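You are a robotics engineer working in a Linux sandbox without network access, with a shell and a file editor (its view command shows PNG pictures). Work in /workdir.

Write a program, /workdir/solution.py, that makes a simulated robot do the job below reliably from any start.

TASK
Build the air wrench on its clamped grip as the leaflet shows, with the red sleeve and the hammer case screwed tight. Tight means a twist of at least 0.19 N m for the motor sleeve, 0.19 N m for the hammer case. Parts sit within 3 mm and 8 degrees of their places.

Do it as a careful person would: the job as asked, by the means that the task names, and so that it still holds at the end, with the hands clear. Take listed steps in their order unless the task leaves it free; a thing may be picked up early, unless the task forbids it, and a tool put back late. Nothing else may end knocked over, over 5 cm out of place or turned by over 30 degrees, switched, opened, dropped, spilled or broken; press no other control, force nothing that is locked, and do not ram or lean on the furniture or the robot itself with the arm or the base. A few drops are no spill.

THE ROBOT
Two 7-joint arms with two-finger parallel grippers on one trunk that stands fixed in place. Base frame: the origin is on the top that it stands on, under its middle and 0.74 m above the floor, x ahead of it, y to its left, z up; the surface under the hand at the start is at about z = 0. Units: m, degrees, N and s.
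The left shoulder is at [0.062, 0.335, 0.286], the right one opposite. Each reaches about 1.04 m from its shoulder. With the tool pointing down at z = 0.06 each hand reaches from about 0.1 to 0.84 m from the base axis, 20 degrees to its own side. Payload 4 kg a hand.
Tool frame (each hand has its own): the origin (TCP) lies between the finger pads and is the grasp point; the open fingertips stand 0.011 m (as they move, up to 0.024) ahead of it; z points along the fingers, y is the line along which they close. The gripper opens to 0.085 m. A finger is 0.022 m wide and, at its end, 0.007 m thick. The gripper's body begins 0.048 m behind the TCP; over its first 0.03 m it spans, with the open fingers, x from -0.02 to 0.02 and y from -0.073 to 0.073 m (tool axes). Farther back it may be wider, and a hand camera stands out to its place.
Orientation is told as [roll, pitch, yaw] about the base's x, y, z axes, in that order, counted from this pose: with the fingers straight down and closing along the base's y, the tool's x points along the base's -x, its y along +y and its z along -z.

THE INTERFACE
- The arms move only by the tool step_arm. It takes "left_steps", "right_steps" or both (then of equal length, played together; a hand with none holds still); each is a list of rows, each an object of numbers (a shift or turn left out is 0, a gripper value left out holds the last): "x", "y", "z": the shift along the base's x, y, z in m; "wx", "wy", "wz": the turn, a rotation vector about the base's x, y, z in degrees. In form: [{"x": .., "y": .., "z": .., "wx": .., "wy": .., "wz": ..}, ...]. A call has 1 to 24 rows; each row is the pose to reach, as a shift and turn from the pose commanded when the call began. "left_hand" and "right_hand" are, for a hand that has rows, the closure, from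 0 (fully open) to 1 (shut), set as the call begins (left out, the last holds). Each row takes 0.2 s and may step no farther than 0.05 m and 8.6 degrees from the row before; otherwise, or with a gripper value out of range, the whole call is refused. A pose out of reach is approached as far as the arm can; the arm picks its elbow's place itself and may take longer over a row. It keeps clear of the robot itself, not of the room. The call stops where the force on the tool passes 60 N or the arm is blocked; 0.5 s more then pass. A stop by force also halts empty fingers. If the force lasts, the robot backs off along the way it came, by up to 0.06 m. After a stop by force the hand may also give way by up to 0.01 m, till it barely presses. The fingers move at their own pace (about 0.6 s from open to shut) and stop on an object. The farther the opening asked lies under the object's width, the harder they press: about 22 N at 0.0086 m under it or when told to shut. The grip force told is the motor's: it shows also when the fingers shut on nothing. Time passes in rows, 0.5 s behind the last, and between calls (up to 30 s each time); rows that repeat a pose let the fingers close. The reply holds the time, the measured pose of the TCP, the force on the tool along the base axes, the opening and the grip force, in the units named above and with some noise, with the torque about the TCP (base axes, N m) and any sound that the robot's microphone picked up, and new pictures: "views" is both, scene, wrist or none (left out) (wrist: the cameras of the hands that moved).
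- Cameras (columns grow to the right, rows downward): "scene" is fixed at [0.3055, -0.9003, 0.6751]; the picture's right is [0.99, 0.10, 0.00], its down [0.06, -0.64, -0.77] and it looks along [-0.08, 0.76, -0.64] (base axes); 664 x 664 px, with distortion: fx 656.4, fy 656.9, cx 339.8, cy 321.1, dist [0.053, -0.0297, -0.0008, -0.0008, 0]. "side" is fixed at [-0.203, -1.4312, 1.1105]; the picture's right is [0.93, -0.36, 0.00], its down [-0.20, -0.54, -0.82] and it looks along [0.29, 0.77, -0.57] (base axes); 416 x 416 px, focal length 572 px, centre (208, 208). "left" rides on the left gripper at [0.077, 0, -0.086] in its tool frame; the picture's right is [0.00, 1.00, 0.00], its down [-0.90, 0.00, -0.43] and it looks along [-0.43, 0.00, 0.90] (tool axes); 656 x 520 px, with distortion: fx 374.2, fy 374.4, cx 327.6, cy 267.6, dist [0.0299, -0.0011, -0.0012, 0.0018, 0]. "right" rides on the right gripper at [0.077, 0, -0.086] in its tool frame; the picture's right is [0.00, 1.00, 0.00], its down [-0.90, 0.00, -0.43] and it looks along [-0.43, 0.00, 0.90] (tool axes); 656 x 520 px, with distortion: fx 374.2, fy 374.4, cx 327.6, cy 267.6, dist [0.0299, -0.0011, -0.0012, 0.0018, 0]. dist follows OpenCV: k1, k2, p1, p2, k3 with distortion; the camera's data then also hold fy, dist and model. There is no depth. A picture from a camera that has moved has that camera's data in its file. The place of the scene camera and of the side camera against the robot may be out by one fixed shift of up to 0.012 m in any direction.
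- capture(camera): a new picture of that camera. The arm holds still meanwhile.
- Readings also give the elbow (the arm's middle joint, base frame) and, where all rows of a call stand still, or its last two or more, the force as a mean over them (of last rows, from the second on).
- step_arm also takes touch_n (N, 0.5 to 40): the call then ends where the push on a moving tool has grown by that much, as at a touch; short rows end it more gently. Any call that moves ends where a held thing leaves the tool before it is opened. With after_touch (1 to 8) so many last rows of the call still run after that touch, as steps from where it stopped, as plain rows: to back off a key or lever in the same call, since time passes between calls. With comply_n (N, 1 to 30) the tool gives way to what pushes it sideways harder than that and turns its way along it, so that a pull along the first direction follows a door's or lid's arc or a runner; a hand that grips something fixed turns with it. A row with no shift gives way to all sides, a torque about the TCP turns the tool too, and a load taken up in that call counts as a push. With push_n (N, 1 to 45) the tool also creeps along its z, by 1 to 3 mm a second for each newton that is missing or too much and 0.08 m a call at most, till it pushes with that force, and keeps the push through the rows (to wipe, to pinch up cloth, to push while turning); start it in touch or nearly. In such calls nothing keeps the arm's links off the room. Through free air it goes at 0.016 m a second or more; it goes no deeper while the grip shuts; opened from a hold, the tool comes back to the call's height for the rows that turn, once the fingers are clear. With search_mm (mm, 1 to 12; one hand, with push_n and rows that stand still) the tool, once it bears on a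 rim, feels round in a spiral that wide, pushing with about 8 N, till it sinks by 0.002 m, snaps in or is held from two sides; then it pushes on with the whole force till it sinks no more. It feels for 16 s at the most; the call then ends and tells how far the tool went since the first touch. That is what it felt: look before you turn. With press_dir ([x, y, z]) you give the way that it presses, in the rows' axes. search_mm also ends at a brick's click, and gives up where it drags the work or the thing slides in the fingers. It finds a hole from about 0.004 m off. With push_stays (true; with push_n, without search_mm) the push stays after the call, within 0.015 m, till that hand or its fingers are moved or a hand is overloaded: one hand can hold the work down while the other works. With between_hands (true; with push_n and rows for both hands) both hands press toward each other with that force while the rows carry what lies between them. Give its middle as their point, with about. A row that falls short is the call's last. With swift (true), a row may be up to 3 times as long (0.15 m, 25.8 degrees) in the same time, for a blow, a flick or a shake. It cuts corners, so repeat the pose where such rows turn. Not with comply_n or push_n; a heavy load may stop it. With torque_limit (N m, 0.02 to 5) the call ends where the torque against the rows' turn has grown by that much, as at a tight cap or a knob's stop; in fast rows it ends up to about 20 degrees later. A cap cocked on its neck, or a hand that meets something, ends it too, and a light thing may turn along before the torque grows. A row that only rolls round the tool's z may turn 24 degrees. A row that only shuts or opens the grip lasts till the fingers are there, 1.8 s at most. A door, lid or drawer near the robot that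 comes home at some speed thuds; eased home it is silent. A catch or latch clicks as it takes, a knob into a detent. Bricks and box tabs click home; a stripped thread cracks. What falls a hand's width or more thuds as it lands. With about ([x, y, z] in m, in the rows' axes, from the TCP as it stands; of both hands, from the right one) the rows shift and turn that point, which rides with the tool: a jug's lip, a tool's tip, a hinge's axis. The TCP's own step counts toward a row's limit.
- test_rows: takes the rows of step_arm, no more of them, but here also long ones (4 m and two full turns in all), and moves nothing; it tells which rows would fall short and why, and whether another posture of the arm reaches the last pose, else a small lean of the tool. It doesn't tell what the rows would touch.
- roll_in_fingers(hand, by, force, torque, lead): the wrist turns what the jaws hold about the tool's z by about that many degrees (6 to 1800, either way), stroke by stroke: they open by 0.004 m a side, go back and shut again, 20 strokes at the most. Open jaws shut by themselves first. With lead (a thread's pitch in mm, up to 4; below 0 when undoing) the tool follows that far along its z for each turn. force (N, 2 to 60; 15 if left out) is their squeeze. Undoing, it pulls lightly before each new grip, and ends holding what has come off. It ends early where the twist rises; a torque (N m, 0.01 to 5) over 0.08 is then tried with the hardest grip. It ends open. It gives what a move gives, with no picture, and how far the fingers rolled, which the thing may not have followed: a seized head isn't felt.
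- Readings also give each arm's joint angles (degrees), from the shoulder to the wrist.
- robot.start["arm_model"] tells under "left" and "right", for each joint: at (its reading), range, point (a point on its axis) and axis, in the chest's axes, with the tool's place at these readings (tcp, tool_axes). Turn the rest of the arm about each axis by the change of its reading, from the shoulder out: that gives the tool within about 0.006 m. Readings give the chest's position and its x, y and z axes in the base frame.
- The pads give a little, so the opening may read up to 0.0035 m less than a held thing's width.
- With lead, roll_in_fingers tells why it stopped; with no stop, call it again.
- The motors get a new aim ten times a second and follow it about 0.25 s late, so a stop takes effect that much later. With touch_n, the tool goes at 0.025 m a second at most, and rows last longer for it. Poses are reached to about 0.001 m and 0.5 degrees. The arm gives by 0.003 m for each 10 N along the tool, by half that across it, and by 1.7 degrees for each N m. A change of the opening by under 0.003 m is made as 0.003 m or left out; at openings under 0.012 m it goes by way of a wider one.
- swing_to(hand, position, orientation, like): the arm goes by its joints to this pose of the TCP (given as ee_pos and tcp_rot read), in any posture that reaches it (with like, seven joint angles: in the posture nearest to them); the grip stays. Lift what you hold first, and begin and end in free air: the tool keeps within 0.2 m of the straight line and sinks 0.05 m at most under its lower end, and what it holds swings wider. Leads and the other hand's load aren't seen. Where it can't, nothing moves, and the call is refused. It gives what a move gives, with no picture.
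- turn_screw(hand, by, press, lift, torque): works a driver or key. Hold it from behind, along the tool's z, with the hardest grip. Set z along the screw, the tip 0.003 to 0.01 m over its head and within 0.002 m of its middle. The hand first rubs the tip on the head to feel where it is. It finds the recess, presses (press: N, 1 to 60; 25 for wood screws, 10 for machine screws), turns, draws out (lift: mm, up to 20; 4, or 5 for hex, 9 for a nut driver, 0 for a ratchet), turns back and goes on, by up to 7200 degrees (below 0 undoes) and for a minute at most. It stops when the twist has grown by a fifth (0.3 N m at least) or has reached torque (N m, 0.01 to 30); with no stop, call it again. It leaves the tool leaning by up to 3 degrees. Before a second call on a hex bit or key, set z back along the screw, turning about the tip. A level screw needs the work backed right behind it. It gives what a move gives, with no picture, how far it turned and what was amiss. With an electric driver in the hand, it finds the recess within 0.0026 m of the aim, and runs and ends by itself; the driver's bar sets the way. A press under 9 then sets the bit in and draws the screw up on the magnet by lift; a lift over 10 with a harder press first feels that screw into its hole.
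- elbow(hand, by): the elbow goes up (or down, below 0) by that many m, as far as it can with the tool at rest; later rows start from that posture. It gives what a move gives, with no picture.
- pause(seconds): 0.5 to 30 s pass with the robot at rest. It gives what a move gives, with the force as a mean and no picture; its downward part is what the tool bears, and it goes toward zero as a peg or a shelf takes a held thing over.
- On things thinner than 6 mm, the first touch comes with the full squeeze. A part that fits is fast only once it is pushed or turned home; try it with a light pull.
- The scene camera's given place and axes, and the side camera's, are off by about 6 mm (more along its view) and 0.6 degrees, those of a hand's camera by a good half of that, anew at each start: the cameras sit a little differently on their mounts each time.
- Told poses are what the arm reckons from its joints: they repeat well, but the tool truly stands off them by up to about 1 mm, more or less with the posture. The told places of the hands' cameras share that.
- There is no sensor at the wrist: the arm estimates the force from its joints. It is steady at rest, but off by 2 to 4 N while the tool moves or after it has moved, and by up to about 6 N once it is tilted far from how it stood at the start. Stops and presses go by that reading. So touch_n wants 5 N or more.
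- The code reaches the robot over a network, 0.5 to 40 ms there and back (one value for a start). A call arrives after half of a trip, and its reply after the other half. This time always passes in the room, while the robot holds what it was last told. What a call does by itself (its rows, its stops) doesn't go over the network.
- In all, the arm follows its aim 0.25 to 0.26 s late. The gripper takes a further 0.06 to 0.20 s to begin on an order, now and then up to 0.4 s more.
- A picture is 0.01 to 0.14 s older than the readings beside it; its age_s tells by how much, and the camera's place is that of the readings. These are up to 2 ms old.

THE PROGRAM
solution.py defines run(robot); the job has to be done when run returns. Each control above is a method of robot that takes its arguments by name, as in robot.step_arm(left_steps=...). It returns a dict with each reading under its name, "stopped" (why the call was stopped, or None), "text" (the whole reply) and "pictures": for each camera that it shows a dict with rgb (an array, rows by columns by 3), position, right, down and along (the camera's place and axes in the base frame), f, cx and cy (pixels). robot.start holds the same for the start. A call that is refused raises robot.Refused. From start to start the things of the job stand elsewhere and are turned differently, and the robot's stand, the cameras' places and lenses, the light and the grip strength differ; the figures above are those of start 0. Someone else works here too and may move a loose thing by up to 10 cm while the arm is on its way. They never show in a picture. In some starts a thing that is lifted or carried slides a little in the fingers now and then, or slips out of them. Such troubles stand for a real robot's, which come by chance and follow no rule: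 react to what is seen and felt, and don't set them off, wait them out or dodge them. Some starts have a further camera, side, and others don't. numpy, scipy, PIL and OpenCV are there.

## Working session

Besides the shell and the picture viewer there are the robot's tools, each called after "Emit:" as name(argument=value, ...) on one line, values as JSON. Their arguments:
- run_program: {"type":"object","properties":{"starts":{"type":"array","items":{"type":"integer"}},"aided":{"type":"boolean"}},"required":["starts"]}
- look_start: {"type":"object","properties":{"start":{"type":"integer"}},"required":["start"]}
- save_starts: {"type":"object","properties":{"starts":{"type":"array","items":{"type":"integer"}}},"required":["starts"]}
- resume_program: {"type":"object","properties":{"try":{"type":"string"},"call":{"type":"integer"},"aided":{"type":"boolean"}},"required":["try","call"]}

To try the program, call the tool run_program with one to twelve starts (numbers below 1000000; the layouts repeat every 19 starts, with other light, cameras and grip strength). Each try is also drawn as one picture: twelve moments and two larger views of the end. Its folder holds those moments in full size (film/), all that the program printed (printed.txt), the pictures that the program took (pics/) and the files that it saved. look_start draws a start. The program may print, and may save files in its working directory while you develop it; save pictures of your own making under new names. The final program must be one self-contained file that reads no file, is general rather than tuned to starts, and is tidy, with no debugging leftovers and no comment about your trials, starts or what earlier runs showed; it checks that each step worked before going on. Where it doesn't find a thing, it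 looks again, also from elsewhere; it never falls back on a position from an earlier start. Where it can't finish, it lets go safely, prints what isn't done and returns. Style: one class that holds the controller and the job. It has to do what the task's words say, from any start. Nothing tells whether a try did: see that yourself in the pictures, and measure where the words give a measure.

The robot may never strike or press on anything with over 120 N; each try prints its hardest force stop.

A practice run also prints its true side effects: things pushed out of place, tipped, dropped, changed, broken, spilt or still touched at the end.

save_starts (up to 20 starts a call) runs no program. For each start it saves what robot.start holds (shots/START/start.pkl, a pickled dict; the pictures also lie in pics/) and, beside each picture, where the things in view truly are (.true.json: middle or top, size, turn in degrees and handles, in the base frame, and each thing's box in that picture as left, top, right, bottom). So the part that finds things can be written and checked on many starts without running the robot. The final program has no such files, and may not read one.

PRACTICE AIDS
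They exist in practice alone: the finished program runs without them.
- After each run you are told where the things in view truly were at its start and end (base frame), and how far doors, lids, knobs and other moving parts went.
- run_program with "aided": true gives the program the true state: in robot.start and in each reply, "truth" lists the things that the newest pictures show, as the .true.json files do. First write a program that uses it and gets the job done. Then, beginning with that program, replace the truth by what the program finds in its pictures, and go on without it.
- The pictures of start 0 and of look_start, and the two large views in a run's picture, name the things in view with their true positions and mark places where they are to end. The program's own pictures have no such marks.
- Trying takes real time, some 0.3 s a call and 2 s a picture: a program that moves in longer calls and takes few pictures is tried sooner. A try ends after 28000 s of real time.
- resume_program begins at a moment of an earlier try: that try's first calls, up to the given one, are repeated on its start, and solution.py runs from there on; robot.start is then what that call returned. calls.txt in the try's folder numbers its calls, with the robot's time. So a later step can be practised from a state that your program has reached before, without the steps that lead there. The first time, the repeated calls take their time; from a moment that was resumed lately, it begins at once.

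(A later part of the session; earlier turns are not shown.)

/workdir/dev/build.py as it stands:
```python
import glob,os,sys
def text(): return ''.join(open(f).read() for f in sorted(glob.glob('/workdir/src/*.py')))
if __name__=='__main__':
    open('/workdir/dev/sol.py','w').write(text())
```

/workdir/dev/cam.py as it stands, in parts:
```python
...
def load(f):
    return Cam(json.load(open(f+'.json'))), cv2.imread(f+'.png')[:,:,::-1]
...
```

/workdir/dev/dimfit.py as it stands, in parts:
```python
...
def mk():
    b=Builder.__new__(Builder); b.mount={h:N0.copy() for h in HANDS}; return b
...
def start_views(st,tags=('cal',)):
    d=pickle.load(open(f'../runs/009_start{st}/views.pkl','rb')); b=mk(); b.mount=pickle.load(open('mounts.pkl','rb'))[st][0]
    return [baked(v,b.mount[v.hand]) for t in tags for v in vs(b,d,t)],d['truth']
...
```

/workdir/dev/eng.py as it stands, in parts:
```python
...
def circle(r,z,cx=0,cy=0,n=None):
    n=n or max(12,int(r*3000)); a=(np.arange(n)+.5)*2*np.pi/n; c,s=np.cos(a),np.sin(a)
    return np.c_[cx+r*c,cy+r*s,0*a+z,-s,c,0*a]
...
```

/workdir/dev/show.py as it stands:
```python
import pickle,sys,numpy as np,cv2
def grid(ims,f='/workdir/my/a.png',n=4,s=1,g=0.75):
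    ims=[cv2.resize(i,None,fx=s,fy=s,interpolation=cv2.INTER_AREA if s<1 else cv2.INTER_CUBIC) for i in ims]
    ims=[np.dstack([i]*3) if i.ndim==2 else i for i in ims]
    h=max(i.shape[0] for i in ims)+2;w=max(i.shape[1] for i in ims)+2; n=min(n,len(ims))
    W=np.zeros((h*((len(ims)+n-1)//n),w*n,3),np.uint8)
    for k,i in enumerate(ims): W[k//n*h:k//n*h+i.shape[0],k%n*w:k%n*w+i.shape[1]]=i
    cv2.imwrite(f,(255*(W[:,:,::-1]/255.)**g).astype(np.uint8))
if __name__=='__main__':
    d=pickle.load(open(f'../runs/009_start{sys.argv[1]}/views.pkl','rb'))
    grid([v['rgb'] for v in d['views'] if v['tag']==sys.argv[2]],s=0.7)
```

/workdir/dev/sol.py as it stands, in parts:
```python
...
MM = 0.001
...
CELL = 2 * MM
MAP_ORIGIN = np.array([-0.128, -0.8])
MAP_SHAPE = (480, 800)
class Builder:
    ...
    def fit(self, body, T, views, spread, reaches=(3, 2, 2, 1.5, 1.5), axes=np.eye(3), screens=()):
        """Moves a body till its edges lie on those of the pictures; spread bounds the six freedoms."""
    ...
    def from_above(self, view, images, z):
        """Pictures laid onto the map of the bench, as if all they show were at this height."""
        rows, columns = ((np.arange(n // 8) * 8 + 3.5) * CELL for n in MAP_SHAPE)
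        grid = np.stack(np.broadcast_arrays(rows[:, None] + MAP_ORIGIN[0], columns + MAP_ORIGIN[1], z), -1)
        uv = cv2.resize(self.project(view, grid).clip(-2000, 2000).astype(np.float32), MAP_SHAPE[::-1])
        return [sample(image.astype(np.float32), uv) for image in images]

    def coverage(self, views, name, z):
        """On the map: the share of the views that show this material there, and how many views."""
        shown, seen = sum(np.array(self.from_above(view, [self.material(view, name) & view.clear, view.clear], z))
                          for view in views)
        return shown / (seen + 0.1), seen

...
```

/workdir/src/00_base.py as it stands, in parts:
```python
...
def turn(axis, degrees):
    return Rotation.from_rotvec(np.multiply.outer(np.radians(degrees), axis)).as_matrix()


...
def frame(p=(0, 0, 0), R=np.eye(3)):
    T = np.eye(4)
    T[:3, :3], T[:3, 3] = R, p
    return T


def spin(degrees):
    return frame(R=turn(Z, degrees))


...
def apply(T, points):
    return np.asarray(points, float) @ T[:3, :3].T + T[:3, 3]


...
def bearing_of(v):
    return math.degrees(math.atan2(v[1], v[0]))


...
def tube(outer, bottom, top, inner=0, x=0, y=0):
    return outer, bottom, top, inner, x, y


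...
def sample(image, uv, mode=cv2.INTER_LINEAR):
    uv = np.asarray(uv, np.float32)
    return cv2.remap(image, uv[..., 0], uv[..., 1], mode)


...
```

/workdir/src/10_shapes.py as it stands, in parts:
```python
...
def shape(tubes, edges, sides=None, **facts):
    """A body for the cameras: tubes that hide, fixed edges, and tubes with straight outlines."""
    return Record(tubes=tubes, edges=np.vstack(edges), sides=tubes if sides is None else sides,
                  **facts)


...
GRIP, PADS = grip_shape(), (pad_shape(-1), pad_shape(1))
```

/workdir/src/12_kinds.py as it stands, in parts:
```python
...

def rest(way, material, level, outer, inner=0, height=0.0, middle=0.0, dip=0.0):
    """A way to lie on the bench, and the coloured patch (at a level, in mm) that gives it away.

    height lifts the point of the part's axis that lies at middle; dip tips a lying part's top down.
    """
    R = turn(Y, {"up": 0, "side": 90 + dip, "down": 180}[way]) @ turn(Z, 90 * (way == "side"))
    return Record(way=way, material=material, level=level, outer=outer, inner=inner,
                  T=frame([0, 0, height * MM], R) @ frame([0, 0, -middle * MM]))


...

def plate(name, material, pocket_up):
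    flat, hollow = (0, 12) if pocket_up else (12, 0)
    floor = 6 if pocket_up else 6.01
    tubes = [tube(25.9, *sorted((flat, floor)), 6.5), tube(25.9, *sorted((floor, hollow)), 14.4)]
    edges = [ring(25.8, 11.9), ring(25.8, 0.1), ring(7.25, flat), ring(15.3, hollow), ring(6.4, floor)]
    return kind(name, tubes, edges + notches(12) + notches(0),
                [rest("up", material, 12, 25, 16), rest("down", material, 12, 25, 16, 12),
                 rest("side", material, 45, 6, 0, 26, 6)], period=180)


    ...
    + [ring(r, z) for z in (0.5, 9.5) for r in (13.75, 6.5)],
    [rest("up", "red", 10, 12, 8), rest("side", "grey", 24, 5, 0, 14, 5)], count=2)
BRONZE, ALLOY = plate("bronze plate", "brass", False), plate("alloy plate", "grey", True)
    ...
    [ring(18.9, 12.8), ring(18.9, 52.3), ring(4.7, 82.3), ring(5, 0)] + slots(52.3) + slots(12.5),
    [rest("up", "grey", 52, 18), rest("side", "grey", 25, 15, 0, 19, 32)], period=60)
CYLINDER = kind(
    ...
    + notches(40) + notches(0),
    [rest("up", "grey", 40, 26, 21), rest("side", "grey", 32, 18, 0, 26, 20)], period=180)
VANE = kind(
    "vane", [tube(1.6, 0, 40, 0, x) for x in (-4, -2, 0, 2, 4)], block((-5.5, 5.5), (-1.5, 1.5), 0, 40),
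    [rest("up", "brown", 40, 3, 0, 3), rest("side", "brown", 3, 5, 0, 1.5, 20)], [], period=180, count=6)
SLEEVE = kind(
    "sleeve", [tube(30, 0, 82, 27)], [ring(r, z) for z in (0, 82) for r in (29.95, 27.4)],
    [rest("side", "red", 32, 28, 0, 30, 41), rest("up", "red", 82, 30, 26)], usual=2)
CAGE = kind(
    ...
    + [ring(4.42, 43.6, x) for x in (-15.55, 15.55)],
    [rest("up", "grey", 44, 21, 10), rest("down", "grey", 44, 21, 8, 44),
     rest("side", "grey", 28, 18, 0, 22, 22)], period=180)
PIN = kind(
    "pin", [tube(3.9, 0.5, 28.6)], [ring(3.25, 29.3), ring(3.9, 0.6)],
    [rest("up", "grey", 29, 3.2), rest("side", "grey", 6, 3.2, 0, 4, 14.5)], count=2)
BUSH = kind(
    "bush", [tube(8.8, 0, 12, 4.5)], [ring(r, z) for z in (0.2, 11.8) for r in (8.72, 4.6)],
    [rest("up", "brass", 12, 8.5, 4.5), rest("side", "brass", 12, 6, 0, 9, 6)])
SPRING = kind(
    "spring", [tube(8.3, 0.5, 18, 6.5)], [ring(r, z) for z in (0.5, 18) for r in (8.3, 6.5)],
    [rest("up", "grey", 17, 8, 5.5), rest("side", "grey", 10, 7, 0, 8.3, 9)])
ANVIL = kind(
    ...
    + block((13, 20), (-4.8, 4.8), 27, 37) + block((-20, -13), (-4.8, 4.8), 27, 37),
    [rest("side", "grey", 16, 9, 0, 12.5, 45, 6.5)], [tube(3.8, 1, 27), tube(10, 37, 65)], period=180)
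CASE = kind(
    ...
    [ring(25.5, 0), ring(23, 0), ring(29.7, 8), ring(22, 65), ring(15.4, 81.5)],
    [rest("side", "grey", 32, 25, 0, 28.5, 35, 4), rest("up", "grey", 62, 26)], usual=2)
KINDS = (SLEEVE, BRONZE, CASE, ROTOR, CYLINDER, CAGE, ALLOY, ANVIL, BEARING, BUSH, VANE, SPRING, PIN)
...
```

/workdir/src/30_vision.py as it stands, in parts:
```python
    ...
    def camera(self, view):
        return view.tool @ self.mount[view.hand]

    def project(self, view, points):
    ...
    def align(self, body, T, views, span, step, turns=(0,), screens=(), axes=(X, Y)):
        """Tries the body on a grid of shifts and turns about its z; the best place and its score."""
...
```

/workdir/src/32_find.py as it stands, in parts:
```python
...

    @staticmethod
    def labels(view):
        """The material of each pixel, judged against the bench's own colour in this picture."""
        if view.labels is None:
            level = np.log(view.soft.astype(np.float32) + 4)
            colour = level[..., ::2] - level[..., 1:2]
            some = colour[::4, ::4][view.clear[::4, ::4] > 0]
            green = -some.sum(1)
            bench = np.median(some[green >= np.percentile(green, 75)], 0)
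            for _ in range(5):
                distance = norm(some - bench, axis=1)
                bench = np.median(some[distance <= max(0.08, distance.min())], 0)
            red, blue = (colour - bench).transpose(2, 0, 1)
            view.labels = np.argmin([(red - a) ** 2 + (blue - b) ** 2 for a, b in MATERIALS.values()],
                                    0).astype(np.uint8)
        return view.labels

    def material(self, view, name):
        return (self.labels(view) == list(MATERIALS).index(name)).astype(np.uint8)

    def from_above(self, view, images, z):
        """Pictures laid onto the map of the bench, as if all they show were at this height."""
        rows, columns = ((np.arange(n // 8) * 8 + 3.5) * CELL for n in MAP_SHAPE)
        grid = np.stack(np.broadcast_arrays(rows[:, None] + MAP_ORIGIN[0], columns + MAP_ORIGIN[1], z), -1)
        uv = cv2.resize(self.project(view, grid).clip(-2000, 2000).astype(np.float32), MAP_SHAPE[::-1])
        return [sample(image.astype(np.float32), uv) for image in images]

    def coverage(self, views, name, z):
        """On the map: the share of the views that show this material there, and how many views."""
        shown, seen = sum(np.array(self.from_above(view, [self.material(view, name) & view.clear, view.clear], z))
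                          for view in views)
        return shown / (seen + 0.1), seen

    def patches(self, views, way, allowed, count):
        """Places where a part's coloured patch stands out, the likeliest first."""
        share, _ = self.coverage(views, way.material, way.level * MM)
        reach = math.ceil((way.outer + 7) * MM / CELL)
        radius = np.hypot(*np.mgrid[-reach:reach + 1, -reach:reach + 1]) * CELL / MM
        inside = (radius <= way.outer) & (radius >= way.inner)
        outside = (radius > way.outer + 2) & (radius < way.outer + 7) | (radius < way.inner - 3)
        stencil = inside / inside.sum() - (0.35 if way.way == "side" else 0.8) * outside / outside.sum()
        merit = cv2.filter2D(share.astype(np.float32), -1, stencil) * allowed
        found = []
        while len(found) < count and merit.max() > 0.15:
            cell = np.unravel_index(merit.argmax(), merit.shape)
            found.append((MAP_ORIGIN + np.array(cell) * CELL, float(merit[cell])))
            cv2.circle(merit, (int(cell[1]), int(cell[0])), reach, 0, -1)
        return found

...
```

View /workdir/start0/pics/000_scene.png

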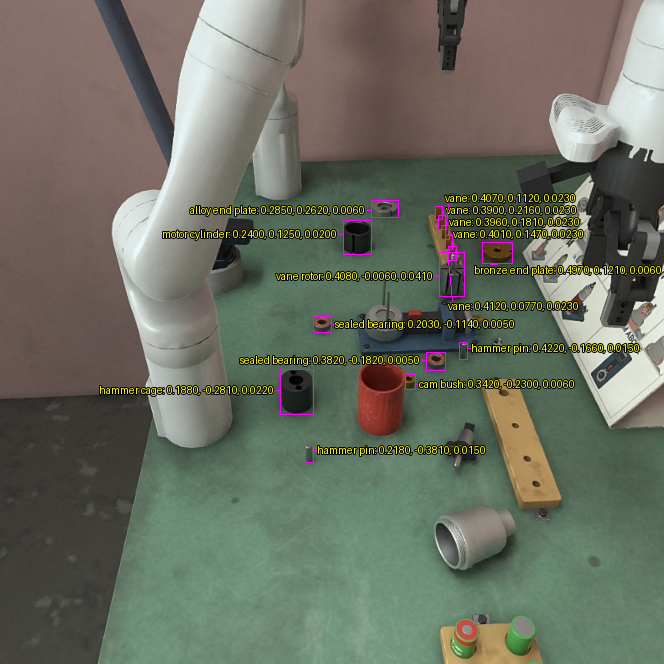

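View /workdir/my/leaf.png

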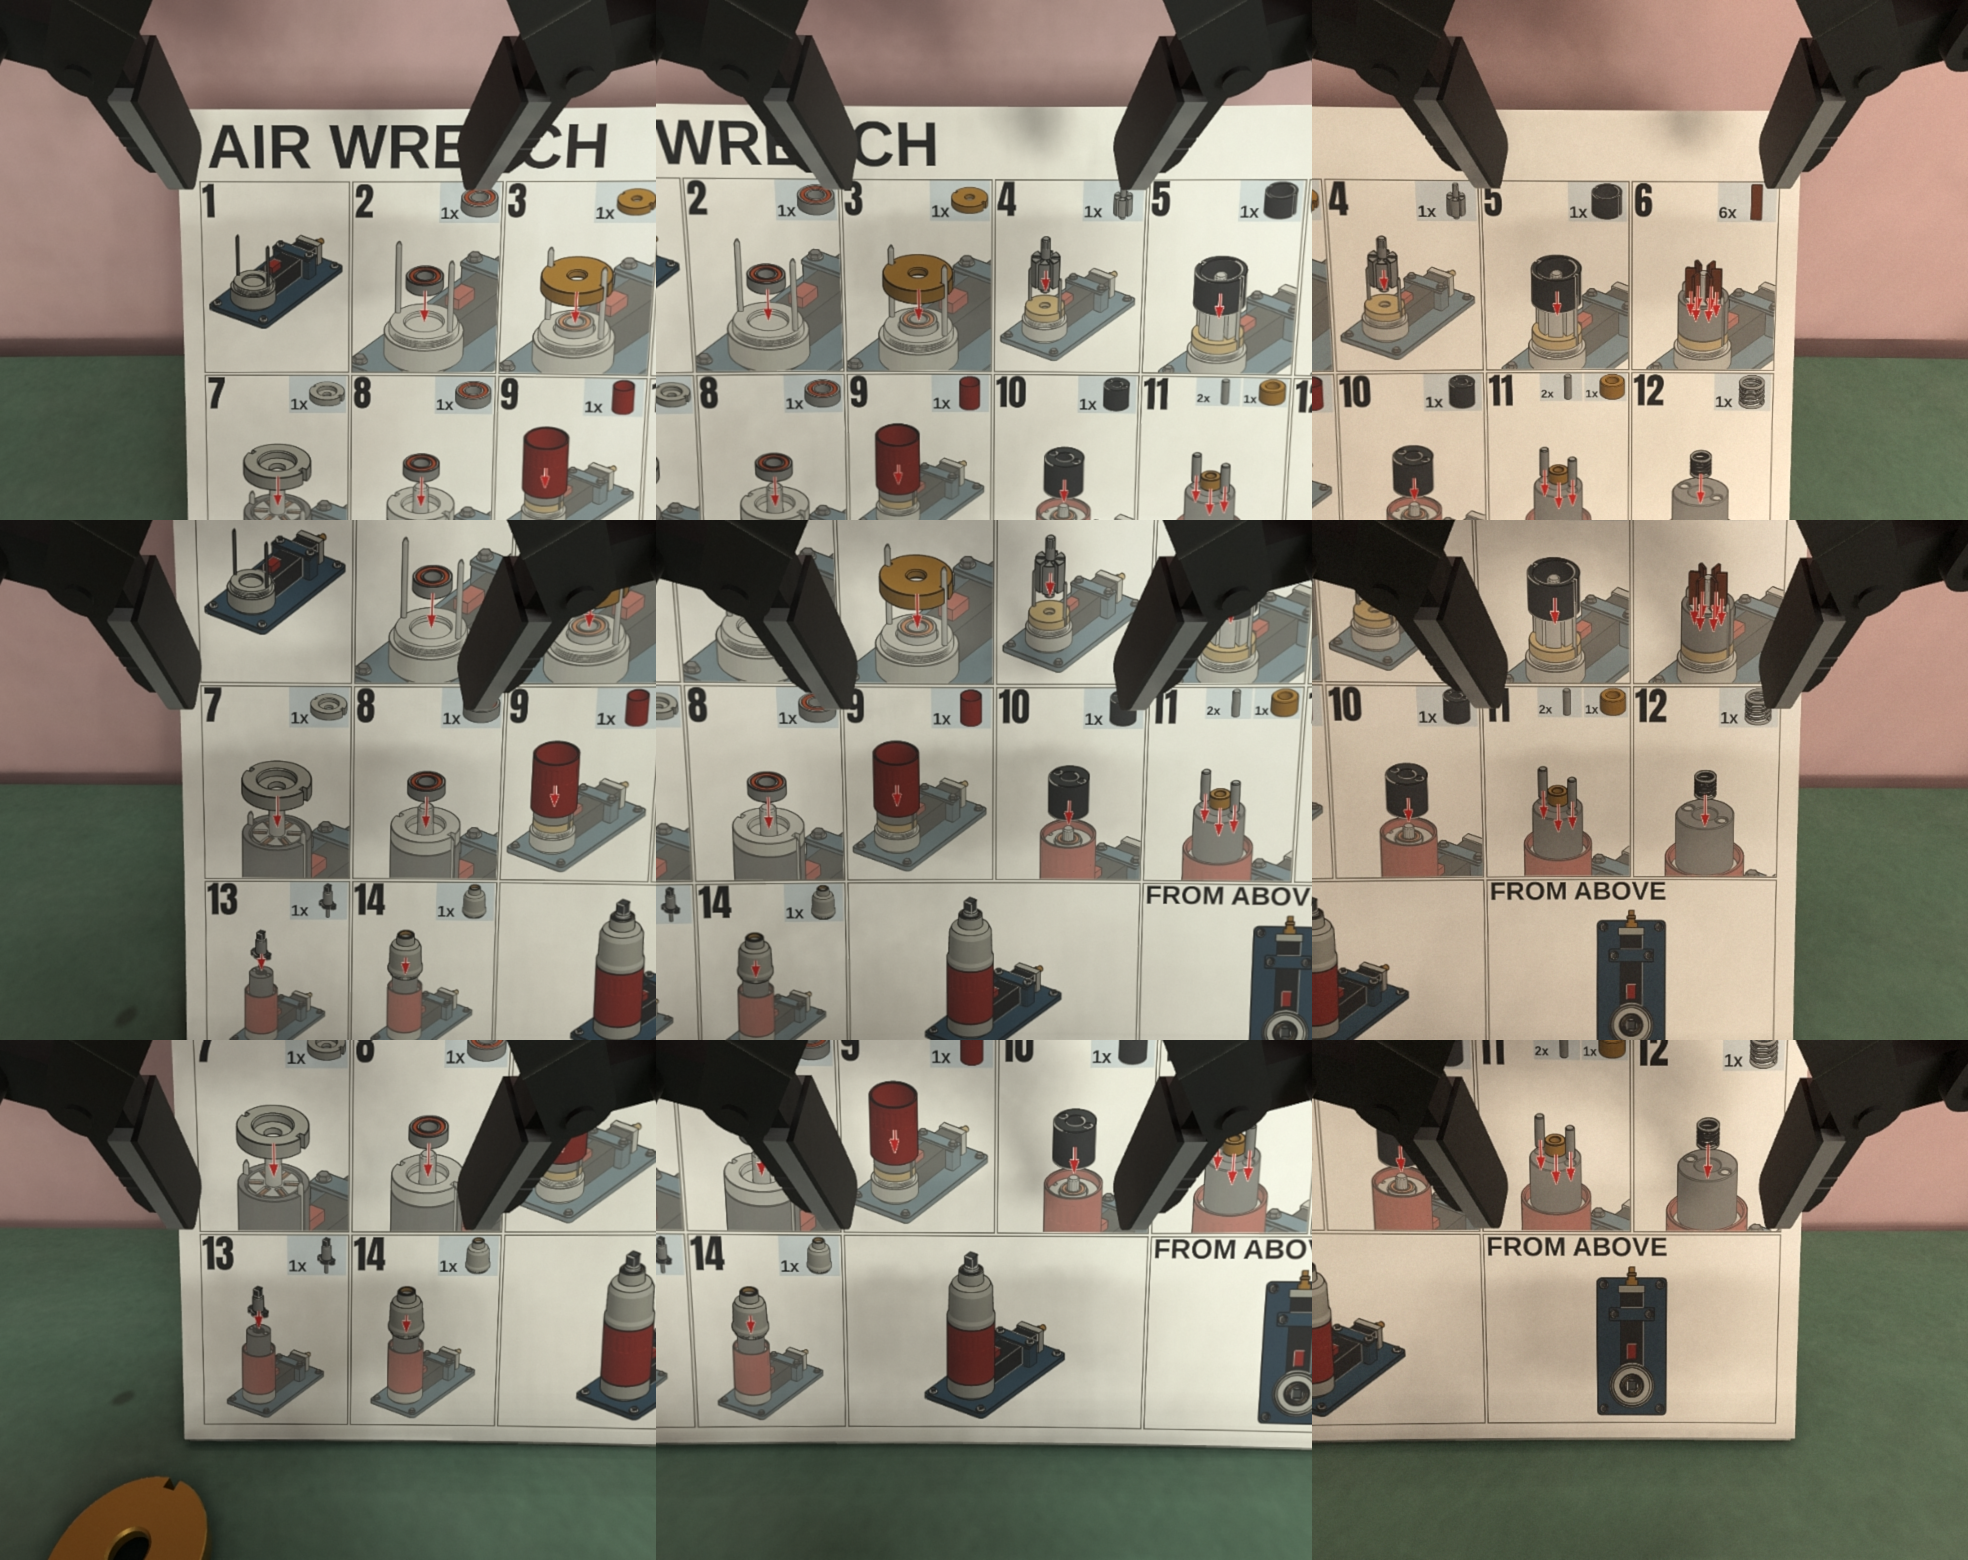

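```bash
cd /workdir/dev; cat > top.py <<'E'
from dimfit import *
def top(b,V,z=0.0):
    acc=0;n=0
    for v in V:
        ims=b.from_above(v,[v.soft,v.clear],z)
        c=b.camera(v)[:3,3]; xs=MAP_ORIGIN[0]+np.arange(MAP_SHAPE[0])*CELL; ys=MAP_ORIGIN[1]+np.arange(MAP_SHAPE[1])*CELL
        w=(ims[1]>.99)/(((xs[:,None]-c[0])**2+(ys-c[1])**2)+.01)**6
        acc=acc+ims[0]*w[...,None]; n=n+w
    return (acc/(n[...,None]+1e-9)).astype(np.uint8)
if __name__=='__main__':
    ims=[]
    for st in map(int,sys.argv[1:]):
        V,truth=start_views(st,('survey',)); b=mk(); ims.append(top(b,V)[::-1,::-1].copy())
    grid(ims,n=2)
E
python3 top.py 0 3 5 7
```

```text
(no output)
```

View /workdir/my/a.png

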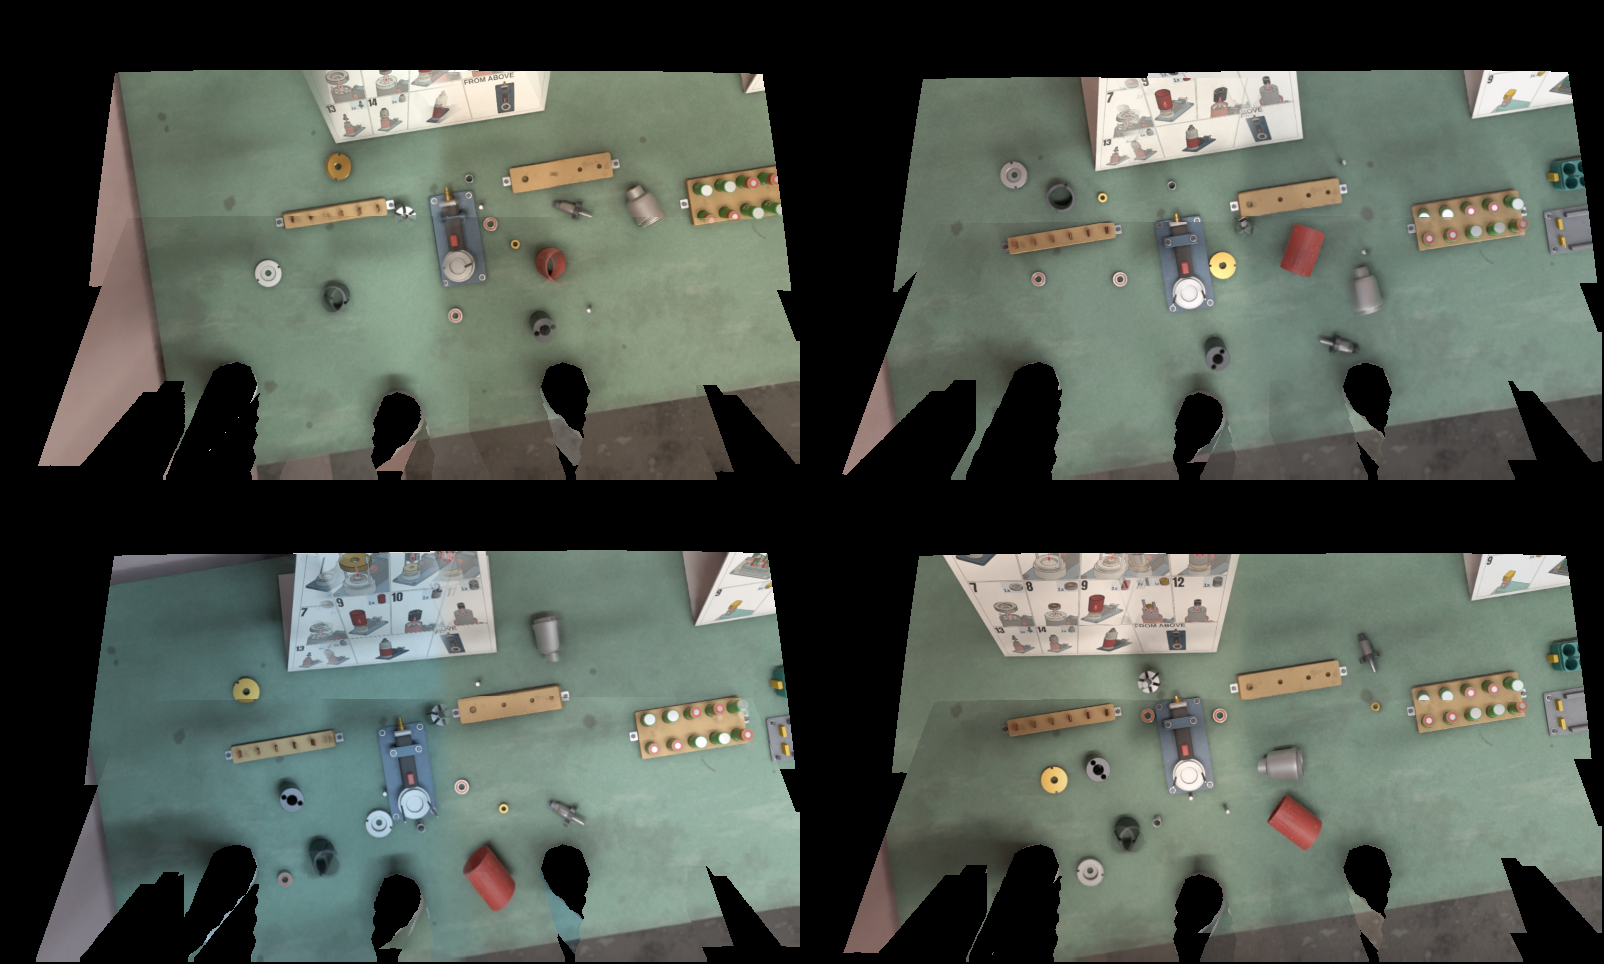

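```bash
cd /workdir/dev; cat > t.py <<'E'
from top import *
ims=[]
for st in (2,5,7,10):
    V,truth=start_views(st,('survey',)); b=mk()
    sh,seen=b.coverage(V,'bench',0.005); im=top(b,V,0.005).astype(float)
    o=np.dstack([sh*255]*3); w,_=b.coverage(V,'wood',0.02); o[w>.5]=(255,160,0); w,_=b.coverage(V,'blue',0.007); o[w>.5]=(0,0,255); w,_=b.coverage(V,'wall',0.0); o[w>.5]=(255,0,255); o[seen<.5]=(60,0,0)
    ims.append(o.astype(np.uint8)[::-1,::-1].copy())
grid(ims,n=2,g=1)
E
python3 t.py
```

```text
(no output)
```

View /workdir/my/a.png

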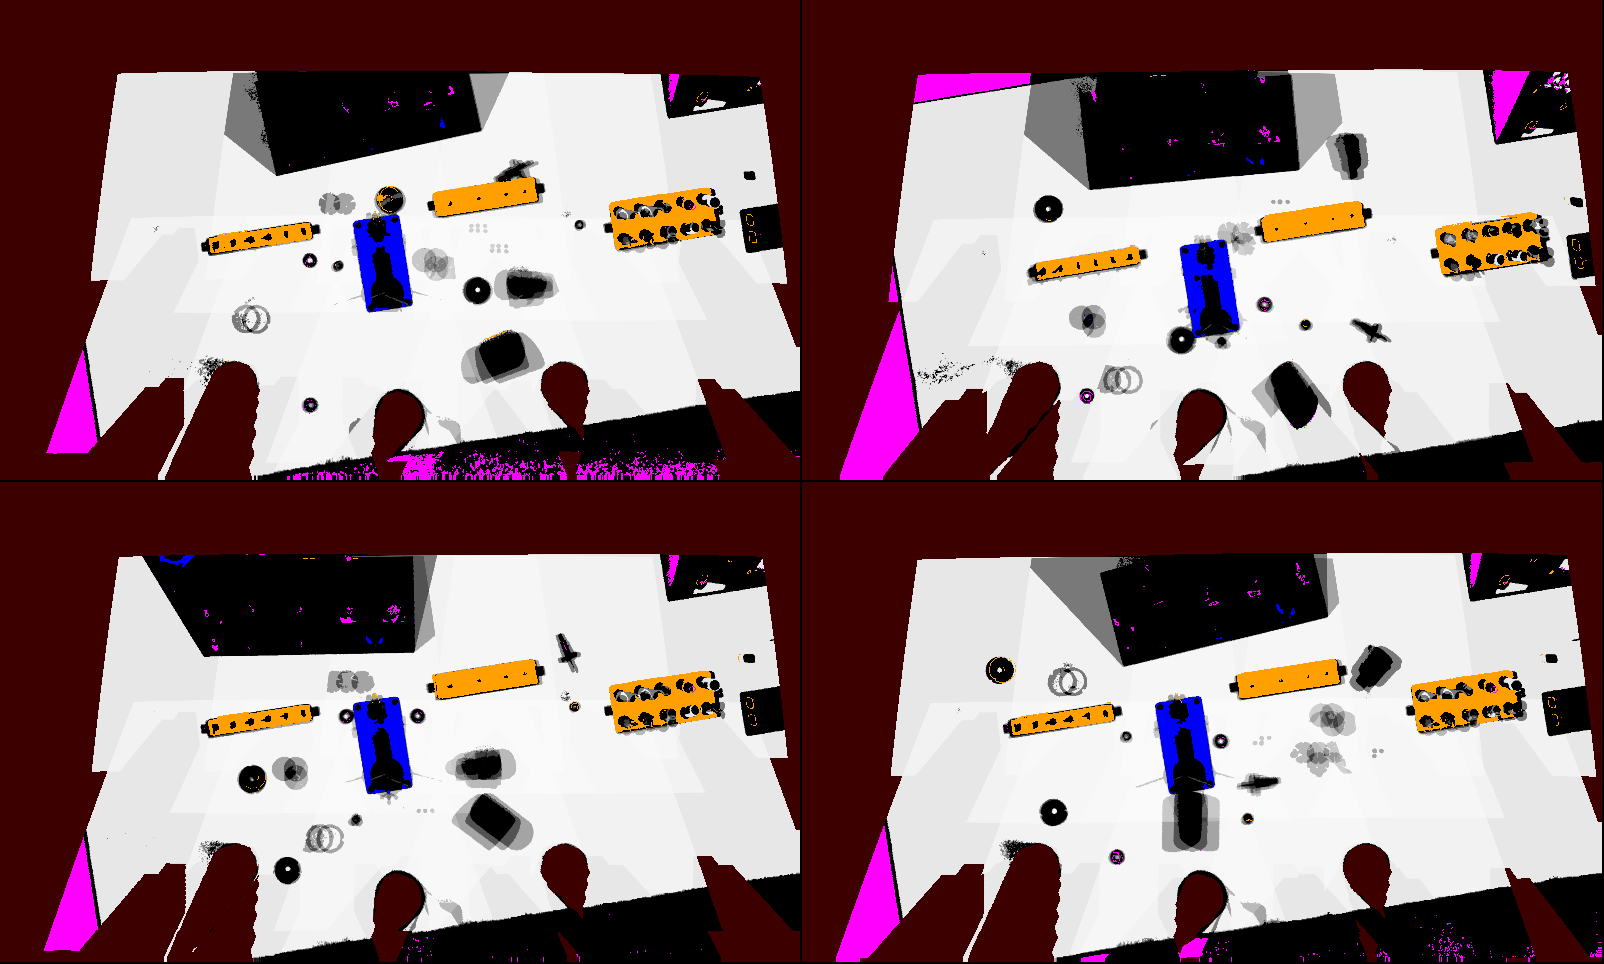

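```bash
cd /workdir; python3 - <<'E'
import re
s=open('src/12_kinds.py').read()
old=s[s.index("def rest("):s.index("def plate(")]
new='''def standing(material, level, outer, inner=0, lift=0, way="up"):
    """A way to stand on the bench, and the coloured ring (at a level, in mm) that gives it away."""
    T = frame([0, 0, lift * MM], turn(Y, 180 * (way == "down")))
    return Record(way=way, material=material, level=level, outer=outer, inner=inner, T=T)


def lying(material, level, middle, dip=0.0):
    """A way to lie: the axis is at this level where it passes middle, and dips towards the top end."""
    T = frame([0, 0, level * MM], turn(Y, 90 + dip) @ turn(Z, 90)) @ frame([0, 0, -middle * MM])
    return Record(way="side", material=material, level=level + 2, T=T)


def skin(tubes):
    """Points all over the outside of some tubes."""
    points = []
    for outer, bottom, top, _, x, y in tubes:
        rings = [(outer, z) for z in np.linspace(bottom, top, int((top - bottom) / 1.4) + 2)]
        rings += [(r, z) for r in np.arange(0.3, outer, 1.4) for z in (bottom, top)]
        for r, z in rings:
            a = np.linspace(0, 2 * np.pi, int(4.5 * r) + 4)
            points.append(np.c_[x + r * np.cos(a), y + r * np.sin(a), 0 * a + z])
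    return np.vstack(points) * MM


def kind(name, tubes, edges, rests, sides=None, period=0, count=1, usual=1):
    """A sort of part. Its frame has z along its axis, from the end that goes in first."""
    return shape(tubes, edges, sides, name=name, rests=rests, period=period, count=count, usual=usual,
                 skin=skin(tubes), height=max(t[2] for t in tubes) * MM,
                 radius=max(t[0] + math.hypot(t[4], t[5]) for t in tubes) * MM)


'''
s=s.replace(old,new)
s=s.replace('''[rest("up", material, 12, 25, 16), rest("down", material, 12, 25, 16, 12),
                 rest("side", material, 45, 6, 0, 26, 6)], period=180)''','''[standing(material, 12, 25, 16), standing(material, 12, 25, 16, 12, "down")], period=180)''')
s=s.replace('[rest("up", "red", 10, 12, 8), rest("side", "grey", 24, 5, 0, 14, 5)]','[standing("red", 10, 12, 8), lying("grey", 14, 5)]')
s=s.replace('[rest("up", "grey", 52, 18), rest("side", "grey", 25, 15, 0, 19, 32)]','[standing("grey", 52, 18), lying("grey", 19, 32)]')
s=s.replace('[rest("up", "grey", 40, 26, 21), rest("side", "grey", 32, 18, 0, 26, 20)]','[standing("grey", 40, 26, 21), lying("grey", 26, 20)]')
s=s.replace('[rest("up", "brown", 40, 3, 0, 3), rest("side", "brown", 3, 5, 0, 1.5, 20)]','[standing("brown", 40, 3, 0, 3), lying("brown", 1.5, 20)]')
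s=s.replace('[rest("side", "red", 32, 28, 0, 30, 41), rest("up", "red", 82, 30, 26)]','[lying("red", 30, 41), standing("red", 82, 30, 26)]')
s=s.replace('''[rest("up", "grey", 44, 21, 10), rest("down", "grey", 44, 21, 8, 44),
     rest("side", "grey", 28, 18, 0, 22, 22)]''','''[standing("grey", 44, 21, 10), standing("grey", 44, 21, 8, 44, "down"), lying("grey", 22, 22)]''')
s=s.replace('[rest("up", "grey", 29, 3.2), rest("side", "grey", 6, 3.2, 0, 4, 14.5)]','[standing("grey", 29, 3.2), lying("grey", 4, 14.5)]')
s=s.replace('[rest("up", "brass", 12, 8.5, 4.5), rest("side", "brass", 12, 6, 0, 9, 6)]','[standing("brass", 12, 8.5, 4.5), lying("brass", 9, 6)]')
s=s.replace('[rest("up", "grey", 17, 8, 5.5), rest("side", "grey", 10, 7, 0, 8.3, 9)]','[standing("grey", 17, 8, 5.5), lying("grey", 8.3, 9)]')
s=s.replace('[rest("side", "grey", 16, 9, 0, 12.5, 45, 6.5)]','[lying("grey", 12.5, 45, 6.5)]')
s=s.replace('[rest("side", "grey", 32, 25, 0, 28.5, 35, 4), rest("up", "grey", 62, 26)]','[lying("grey", 28.5, 35, 4), standing("grey", 62, 26)]')
s+='''
# What stands above the bench at the grip: the plate, the handle with its trigger, and the clamp.
GRIP_SKIN = np.vstack([skin(GRIP.tubes)] + [
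    np.mgrid[x0:x1:1.4, -half:half:1.4, top:top + 1].reshape(3, -1).T * MM
    for x0, x1, half, top in ((-41, 146, 47, 8), (25, 168, 18, 42), (85, 107, 32, 42))])
'''
open('src/12_kinds.py','w').write(s)

s=open('src/32_find.py').read()
s=s[:s.index("    def patches(")]+'''    @staticmethod
    def stencils(sort, way):
        """For each heading: weights on the map's cells, for the part's patch and against its border."""
        reach = math.ceil((max(sort.radius, 0.6 * sort.height * (way.way == "side")) + 0.008) / CELL)
        radius = np.hypot(*np.mgrid[-reach:reach + 1, -reach:reach + 1]) * CELL / MM
        if way.way != "side":
            inside = (radius <= way.outer) & (radius >= way.inner)
            border = (radius > way.outer + 2) & (radius < way.outer + 7) | (radius < way.inner - 3)
            yield 0, inside / inside.sum() - 0.8 * border / border.sum()
            return
        for heading in range(0, 360, 15):
            shadow = np.zeros(radius.shape, np.uint8)
            cells = np.round(apply(spin(heading) @ way.T, sort.skin * [0.85, 0.85, 1]) / CELL).astype(int)
            shadow[cells[:, 0] + reach, cells[:, 1] + reach] = 1
            border = grown(shadow, 0.008) - grown(shadow, 0.002)
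            yield heading, shadow / shadow.sum() - 0.6 * border / border.sum()

    def patches(self, views, sort, way, allowed, count):
        """Poses at which a part's coloured patch stands out, the likeliest first."""
        share = self.coverage(views, way.material, way.level * MM)[0].astype(np.float32)
        merit, headings = np.zeros(MAP_SHAPE, np.float32), np.zeros(MAP_SHAPE)
        for heading, stencil in self.stencils(sort, way):
            match = cv2.filter2D(share, -1, stencil) * allowed
            headings[match > merit] = heading
            merit = np.maximum(merit, match)
        found = []
        while len(found) < count and merit.max() > 0.15:
            cell = np.unravel_index(merit.argmax(), merit.shape)
            spot = frame([*(MAP_ORIGIN + np.array(cell) * CELL), self.bench])
            found.append((spot @ spin(headings[cell]) @ way.T, float(merit[cell])))
            cv2.circle(merit, (int(cell[1]), int(cell[0])), len(stencil) // 2, 0, -1)
        return found

    def views_of(self, views, point):
        """The three nearest views that show a point."""
        showing = [view for view in views
                   if sample(view.clear, self.project(view, point)[None, None], cv2.INTER_NEAREST)[0, 0]]
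        return sorted(showing, key=lambda view: norm(self.camera(view)[:3, 3] - point))[:3]

    @staticmethod
    def screens_for(sort, way, T):
        """A vane that stands in its rack shows only its upper half."""
        if sort is VANE and way.way == "up":
            return [(Record(tubes=[tube(100, -10, 20)]), frame([*T[:2, 3], 0]))]
        return []

    def settle(self, sort, way, T, views, span, turns):
        """Fits a part that rests on the bench; its pose and how well its edges are met."""
        screens = self.screens_for(sort, way, T)
        trials = [self.align(sort, T @ inv(way.T) @ spin(degrees) @ way.T, views, span,
                             max(span / 8, 0.4 * MM), screens=screens) for degrees in turns]
        spread = [0.003, 0.003, 0, 0, 0, 5 if way.way == "side" or sort.period else 0]
        T, _ = self.fit(sort, max(trials, key=lambda trial: trial[1])[0], views, spread, screens=screens)
        return T, self.align(sort, T, views, 0, 1, screens=screens)[1]

    def candidates(self, sort, ways, views, allowed, count):
        found = []
        for way in ways:
            if way.way == "side":
                turns = [end + degrees for end in (0, 180) for degrees in range(-12, 13, 3)]
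            else:
                turns = np.linspace(0, sort.period, 18 if sort.period else 1, endpoint=False)
            for T, merit in self.patches(views, sort, way, allowed, count):
                showing = self.views_of(views, middle_of(sort, T))
                if showing:
                    T, score = self.settle(sort, way, T, showing, 0.006, turns)
                    found.append(Record(sort=sort, way=way, T=T, score=score, merit=merit))
        return found

    def find_grip(self, views):
        """The grip's pose, from its blue plate and then from its edges."""
        blue = (self.coverage(views, "blue", 0.007)[0] > 0.5).astype(np.uint8)
        best = (None, 0.12)
        for blob in cv2.findContours(grown(blue, 0.006), cv2.RETR_EXTERNAL, cv2.CHAIN_APPROX_SIMPLE)[0]:
            box = cv2.boxPoints(cv2.minAreaRect(blob))[:, ::-1] * CELL + MAP_ORIGIN
            short, long = sorted((box[1] - box[0], box[2] - box[1]), key=norm)
            if norm(short) > 0.07 and 0.13 < norm(long) < 0.3:
                for end in (0, 180):
                    T = frame([*box.mean(0), 0.001]) @ spin(bearing_of(long) + end) @ frame([-0.052, 0, 0])
                    trial = self.align(GRIP, T, self.views_of(views, T[:3, 3]), 0.02, 0.001, range(-6, 7))
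                    best = max(best, trial, key=lambda pair: pair[1])
        return best[0]

    def map_room(self, views, grip):
        """Heights of all that isn't a part of the job: racks, walls, and bulky or unseen things."""
        share, seen = self.coverage(views, "bench", 0.005)
        taken = (share * seen < 0.5).astype(np.uint8)
        taken[grown(relief(apply(grip, GRIP_SKIN)) > 0, 0.008) > 0] = 0
        for part in self.parts:
            taken[grown(relief(apply(part.T, part.sort.skin)) > 0, 0.012 + 0.3 * part.way.level * MM) > 0] = 0
        bulky = opened(taken, 0.034 if self.parts else 0.05)
        wood = opened(grown(self.coverage(views, "wood", 0.02)[0] > 0.5, 0.006), 0.018)
        self.wood = 1 - grown(1 - wood, 0.006)
        wall = opened(self.coverage(views, "wall", 0.0)[0] > 0.5, 0.012) & bulky
        slope = 1.8 * CELL * cv2.distanceTransform(bulky, cv2.DIST_L2, 3)
        self.room = np.max([0.012 * (opened(taken, 0.002) & grown(self.wood, 0.02)), 0.021 * self.wood,
                            bulky * np.minimum(0.07 + slope, 0.3), wall], 0).astype(np.float32)

    def find_parts(self, views, grip, wanted, area=1, ways=None):
        """Adds the best candidates for the wanted sorts to the parts; the sorts still missing."""
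        free = area * (self.room < 0.05) * (1 - grown(relief(apply(grip, GRIP_SKIN)) > 0, 0.0))
        found = []
        for sort in KINDS:
            count = sum(sort is other for other in wanted)
            if count:
                allowed = free * (1 if sort is VANE else 1 - self.wood)
                found += self.candidates(sort, sort.rests[:ways or sort.usual], views, allowed, count + 3)
        self.found = found
        missing = list(wanted)
        for part in sorted(found, key=lambda part: -part.score - 0.2 * part.merit):
            if part.score > 0.15 and part.sort in missing and not any(
                    overlap(part, other) for other in self.parts):
                self.parts.append(part)
                missing.remove(part.sort)
        return missing
'''
open('src/32_find.py','w').write(s)
open('src/14_maps.py','w').write('''

# -------------------------------------------------------------------- maps

def cells_of(points):
    cells = np.round((points[..., :2] - MAP_ORIGIN) / CELL).astype(int).clip(0, np.array(MAP_SHAPE) - 1)
    return cells[..., 0], cells[..., 1]


def relief(points):
    """A map with the height of the highest point in each cell."""
    heights = np.zeros(MAP_SHAPE, np.float32)
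    np.maximum.at(heights, cells_of(points), points[:, 2])
    return heights


def grown(layer, by):
    size = 2 * round(by / CELL) + 1
    layer = layer.astype(np.uint8) if layer.dtype == bool else layer
    return cv2.dilate(layer, cv2.getStructuringElement(cv2.MORPH_ELLIPSE, (size, size)))


def opened(mask, radius):
    """The mask without what is too narrow for a disc of this radius."""
    return grown(1 - grown(mask == 0, radius), radius)


def middle_of(sort, T):
    return apply(T, [0, 0, sort.height / 2])


def overlap(part, other):
    """Whether two parts would take up the same piece of the bench."""
    a, b = (set(zip(*cells_of(apply(p.T, p.sort.skin[::3])))) for p in (part, other))
    return len(a & b) > 0.2 * min(len(a), len(b))
''')
s=open('src/10_shapes.py').read()
s=s.replace('''    return Record(tubes=tubes, edges=np.vstack(edges), sides=tubes if sides is None else sides,
                  **facts)''','''    return Record(key=object(), tubes=tubes, edges=np.vstack(edges),
                  sides=tubes if sides is None else sides, **facts)''')
open('src/10_shapes.py','w').write(s)
E
python3 dev/build.py; cd dev; cat > dettest.py <<'E'
from top import *
import time
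NM={'sealed bearing':'bearing','bronze end plate':'bronze plate','alloy end plate':'alloy plate','vane rotor':'rotor','motor cylinder':'cylinder','hammer cage':'cage','cam bush':'bush','hammer pin':'pin','cam spring':'spring','drive anvil':'anvil','motor sleeve':'sleeve','vane':'vane'}
if __name__=='__main__':
  ims=[]
  for st in map(int,sys.argv[1:]):
    V,truth=start_views(st,('survey',)); b=mk(); t0=time.time(); b.parts=[]
    g=b.find_grip(V); G=pickle.load(open('mounts.pkl','rb'))[st][1]['left']
    b.map_room(V,g); miss=b.find_parts(V,g,[k for k in KINDS for _ in range(k.count)]); b.map_room(V,g)
    o='%d grip %.1f %.1fs miss %s\n  '%(st,norm(g[:2,3]-G[:2,3])*1e3,time.time()-t0,[k.name for k in miss])
    for k in KINDS:
        o+=' | '+k.name[:4]
        for c in sorted([p for p in b.parts if p.sort is k],key=lambda p:p.score)[:2]:
            p=middle_of(k,c.T); d=min([norm(p[:2]-t['centre'][:2]) for t in truth if NM[t['name']]==k.name]+[9])
            o+=' %d/%d%s'%(c.score*100,c.merit*100,'' if d<.003 else '?' if d>.02 else '(%.0f)'%(d*1e3))
        rest=[c for c in b.found if c.sort is k and not any(overlap(c,p) for p in b.parts)]
        if rest: c=max(rest,key=lambda c:c.score); o+=' x%d/%d'%(c.score*100,c.merit*100)
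    print(o)
    im=top(b,V,0.02); im[...,2]=np.maximum(im[...,2],np.clip(b.room*1500,0,200)+(b.room>0)*55)
    for p in b.parts:
        r,c=cells_of(apply(p.T,p.sort.skin)); m=np.zeros(MAP_SHAPE,np.uint8); m[r,c]=1; im[(grown(m,.002)-m)>0]=(255,255,0)
    ims.append(im[50:420,100:750][::-1,::-1].copy())
  grid(ims,n=3)
E
python3 dettest.py 0 1 2 3 4 5
```

```text
0 grip 0.6 5.2s miss []
   | slee 47/44? | bron 55/62 x18/19 | case 27/84? x12/59 | roto 45/79 x7/54 | cyli 42/83 x11/31 | cage 55/82 x11/46 | allo 53/54 x12/30 | anvi 32/68? x14/56 | bear 43/39 44/43 x26/42 | bush 22/61? x18/70 | vane 31/54 37/53 x28/64 | spri 37/83? x24/85 | pin 49/96 55/94 x18/90
1 grip 0.5 5.5s miss []
   | slee 53/69? x5/18 | bron 57/31 x12/15 | case 37/79? x14/60 | roto 44/86 x10/70 | cyli 45/82 x10/31 | cage 55/84 x9/54 | allo 52/70 | anvi 31/76? x13/56 | bear 26/49? 45/41 | bush 20/64? x21/59 | vane 25/71? 37/48 x27/59 | spri 25/81? x22/85 | pin 41/92 48/94 x17/86
2 grip 0.5 5.4s miss []
   | slee 56/64? x6/17 | bron 50/31 x24/21 | case 32/84? x15/67 | roto 48/87 x7/53 | cyli 42/75 x11/39 | cage 48/86 x12/46 | allo 54/68 x15/49 | anvi 30/77? x14/58 | bear 24/52? 48/57 x20/38 | bush 40/80? x21/59 | vane 35/68 36/68 x28/37 | spri 39/75? x20/74 | pin 48/93 61/90 x18/90
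3 grip 0.7 5.1s miss []
   | slee 55/70? | bron 57/61 x19/19 | case 25/88? x18/74 | roto 41/85 x12/54 | cyli 34/66 x10/40 | cage 55/86 | allo 53/62 x15/50 | anvi 26/77? x18/57 | bear 40/51 43/42 x23/51 | bush 39/77? x20/66 | vane 24/76 26/68 x31/41 | spri 36/79? x22/79 | pin 37/94 44/93 x24/80
4 grip 0.8 5.5s miss []
   | slee 40/63? | bron 47/45 x16/18 | case 33/82? x14/57 | roto 47/80 x8/53 | cyli 33/78 x8/34 | cage 45/84(4) x13/43 | allo 41/63 x5/32 | anvi 30/78? x12/61 | bear 26/44? 30/46? x25/48 | bush 50/71 x20/71 | vane 29/58 29/66 x27/52 | spri 34/81? x26/79 | pin 39/91 39/89 x15/88
5 grip 0.2 5.2s miss ['sleeve']
   | slee x14/62 | bron 54/63 x17/23 | case 39/86? x15/62 | roto 44/80 x12/53 | cyli 42/71 x9/33 | cage 50/83 x13/50 | allo 47/66 x16/55 | anvi 31/81? x16/65 | bear 40/60 43/42 x15/37 | bush 40/72? x20/68 | vane 34/76 34/59 x25/43 | spri 31/76? x21/83 | pin 44/94 49/94 x17/88
```

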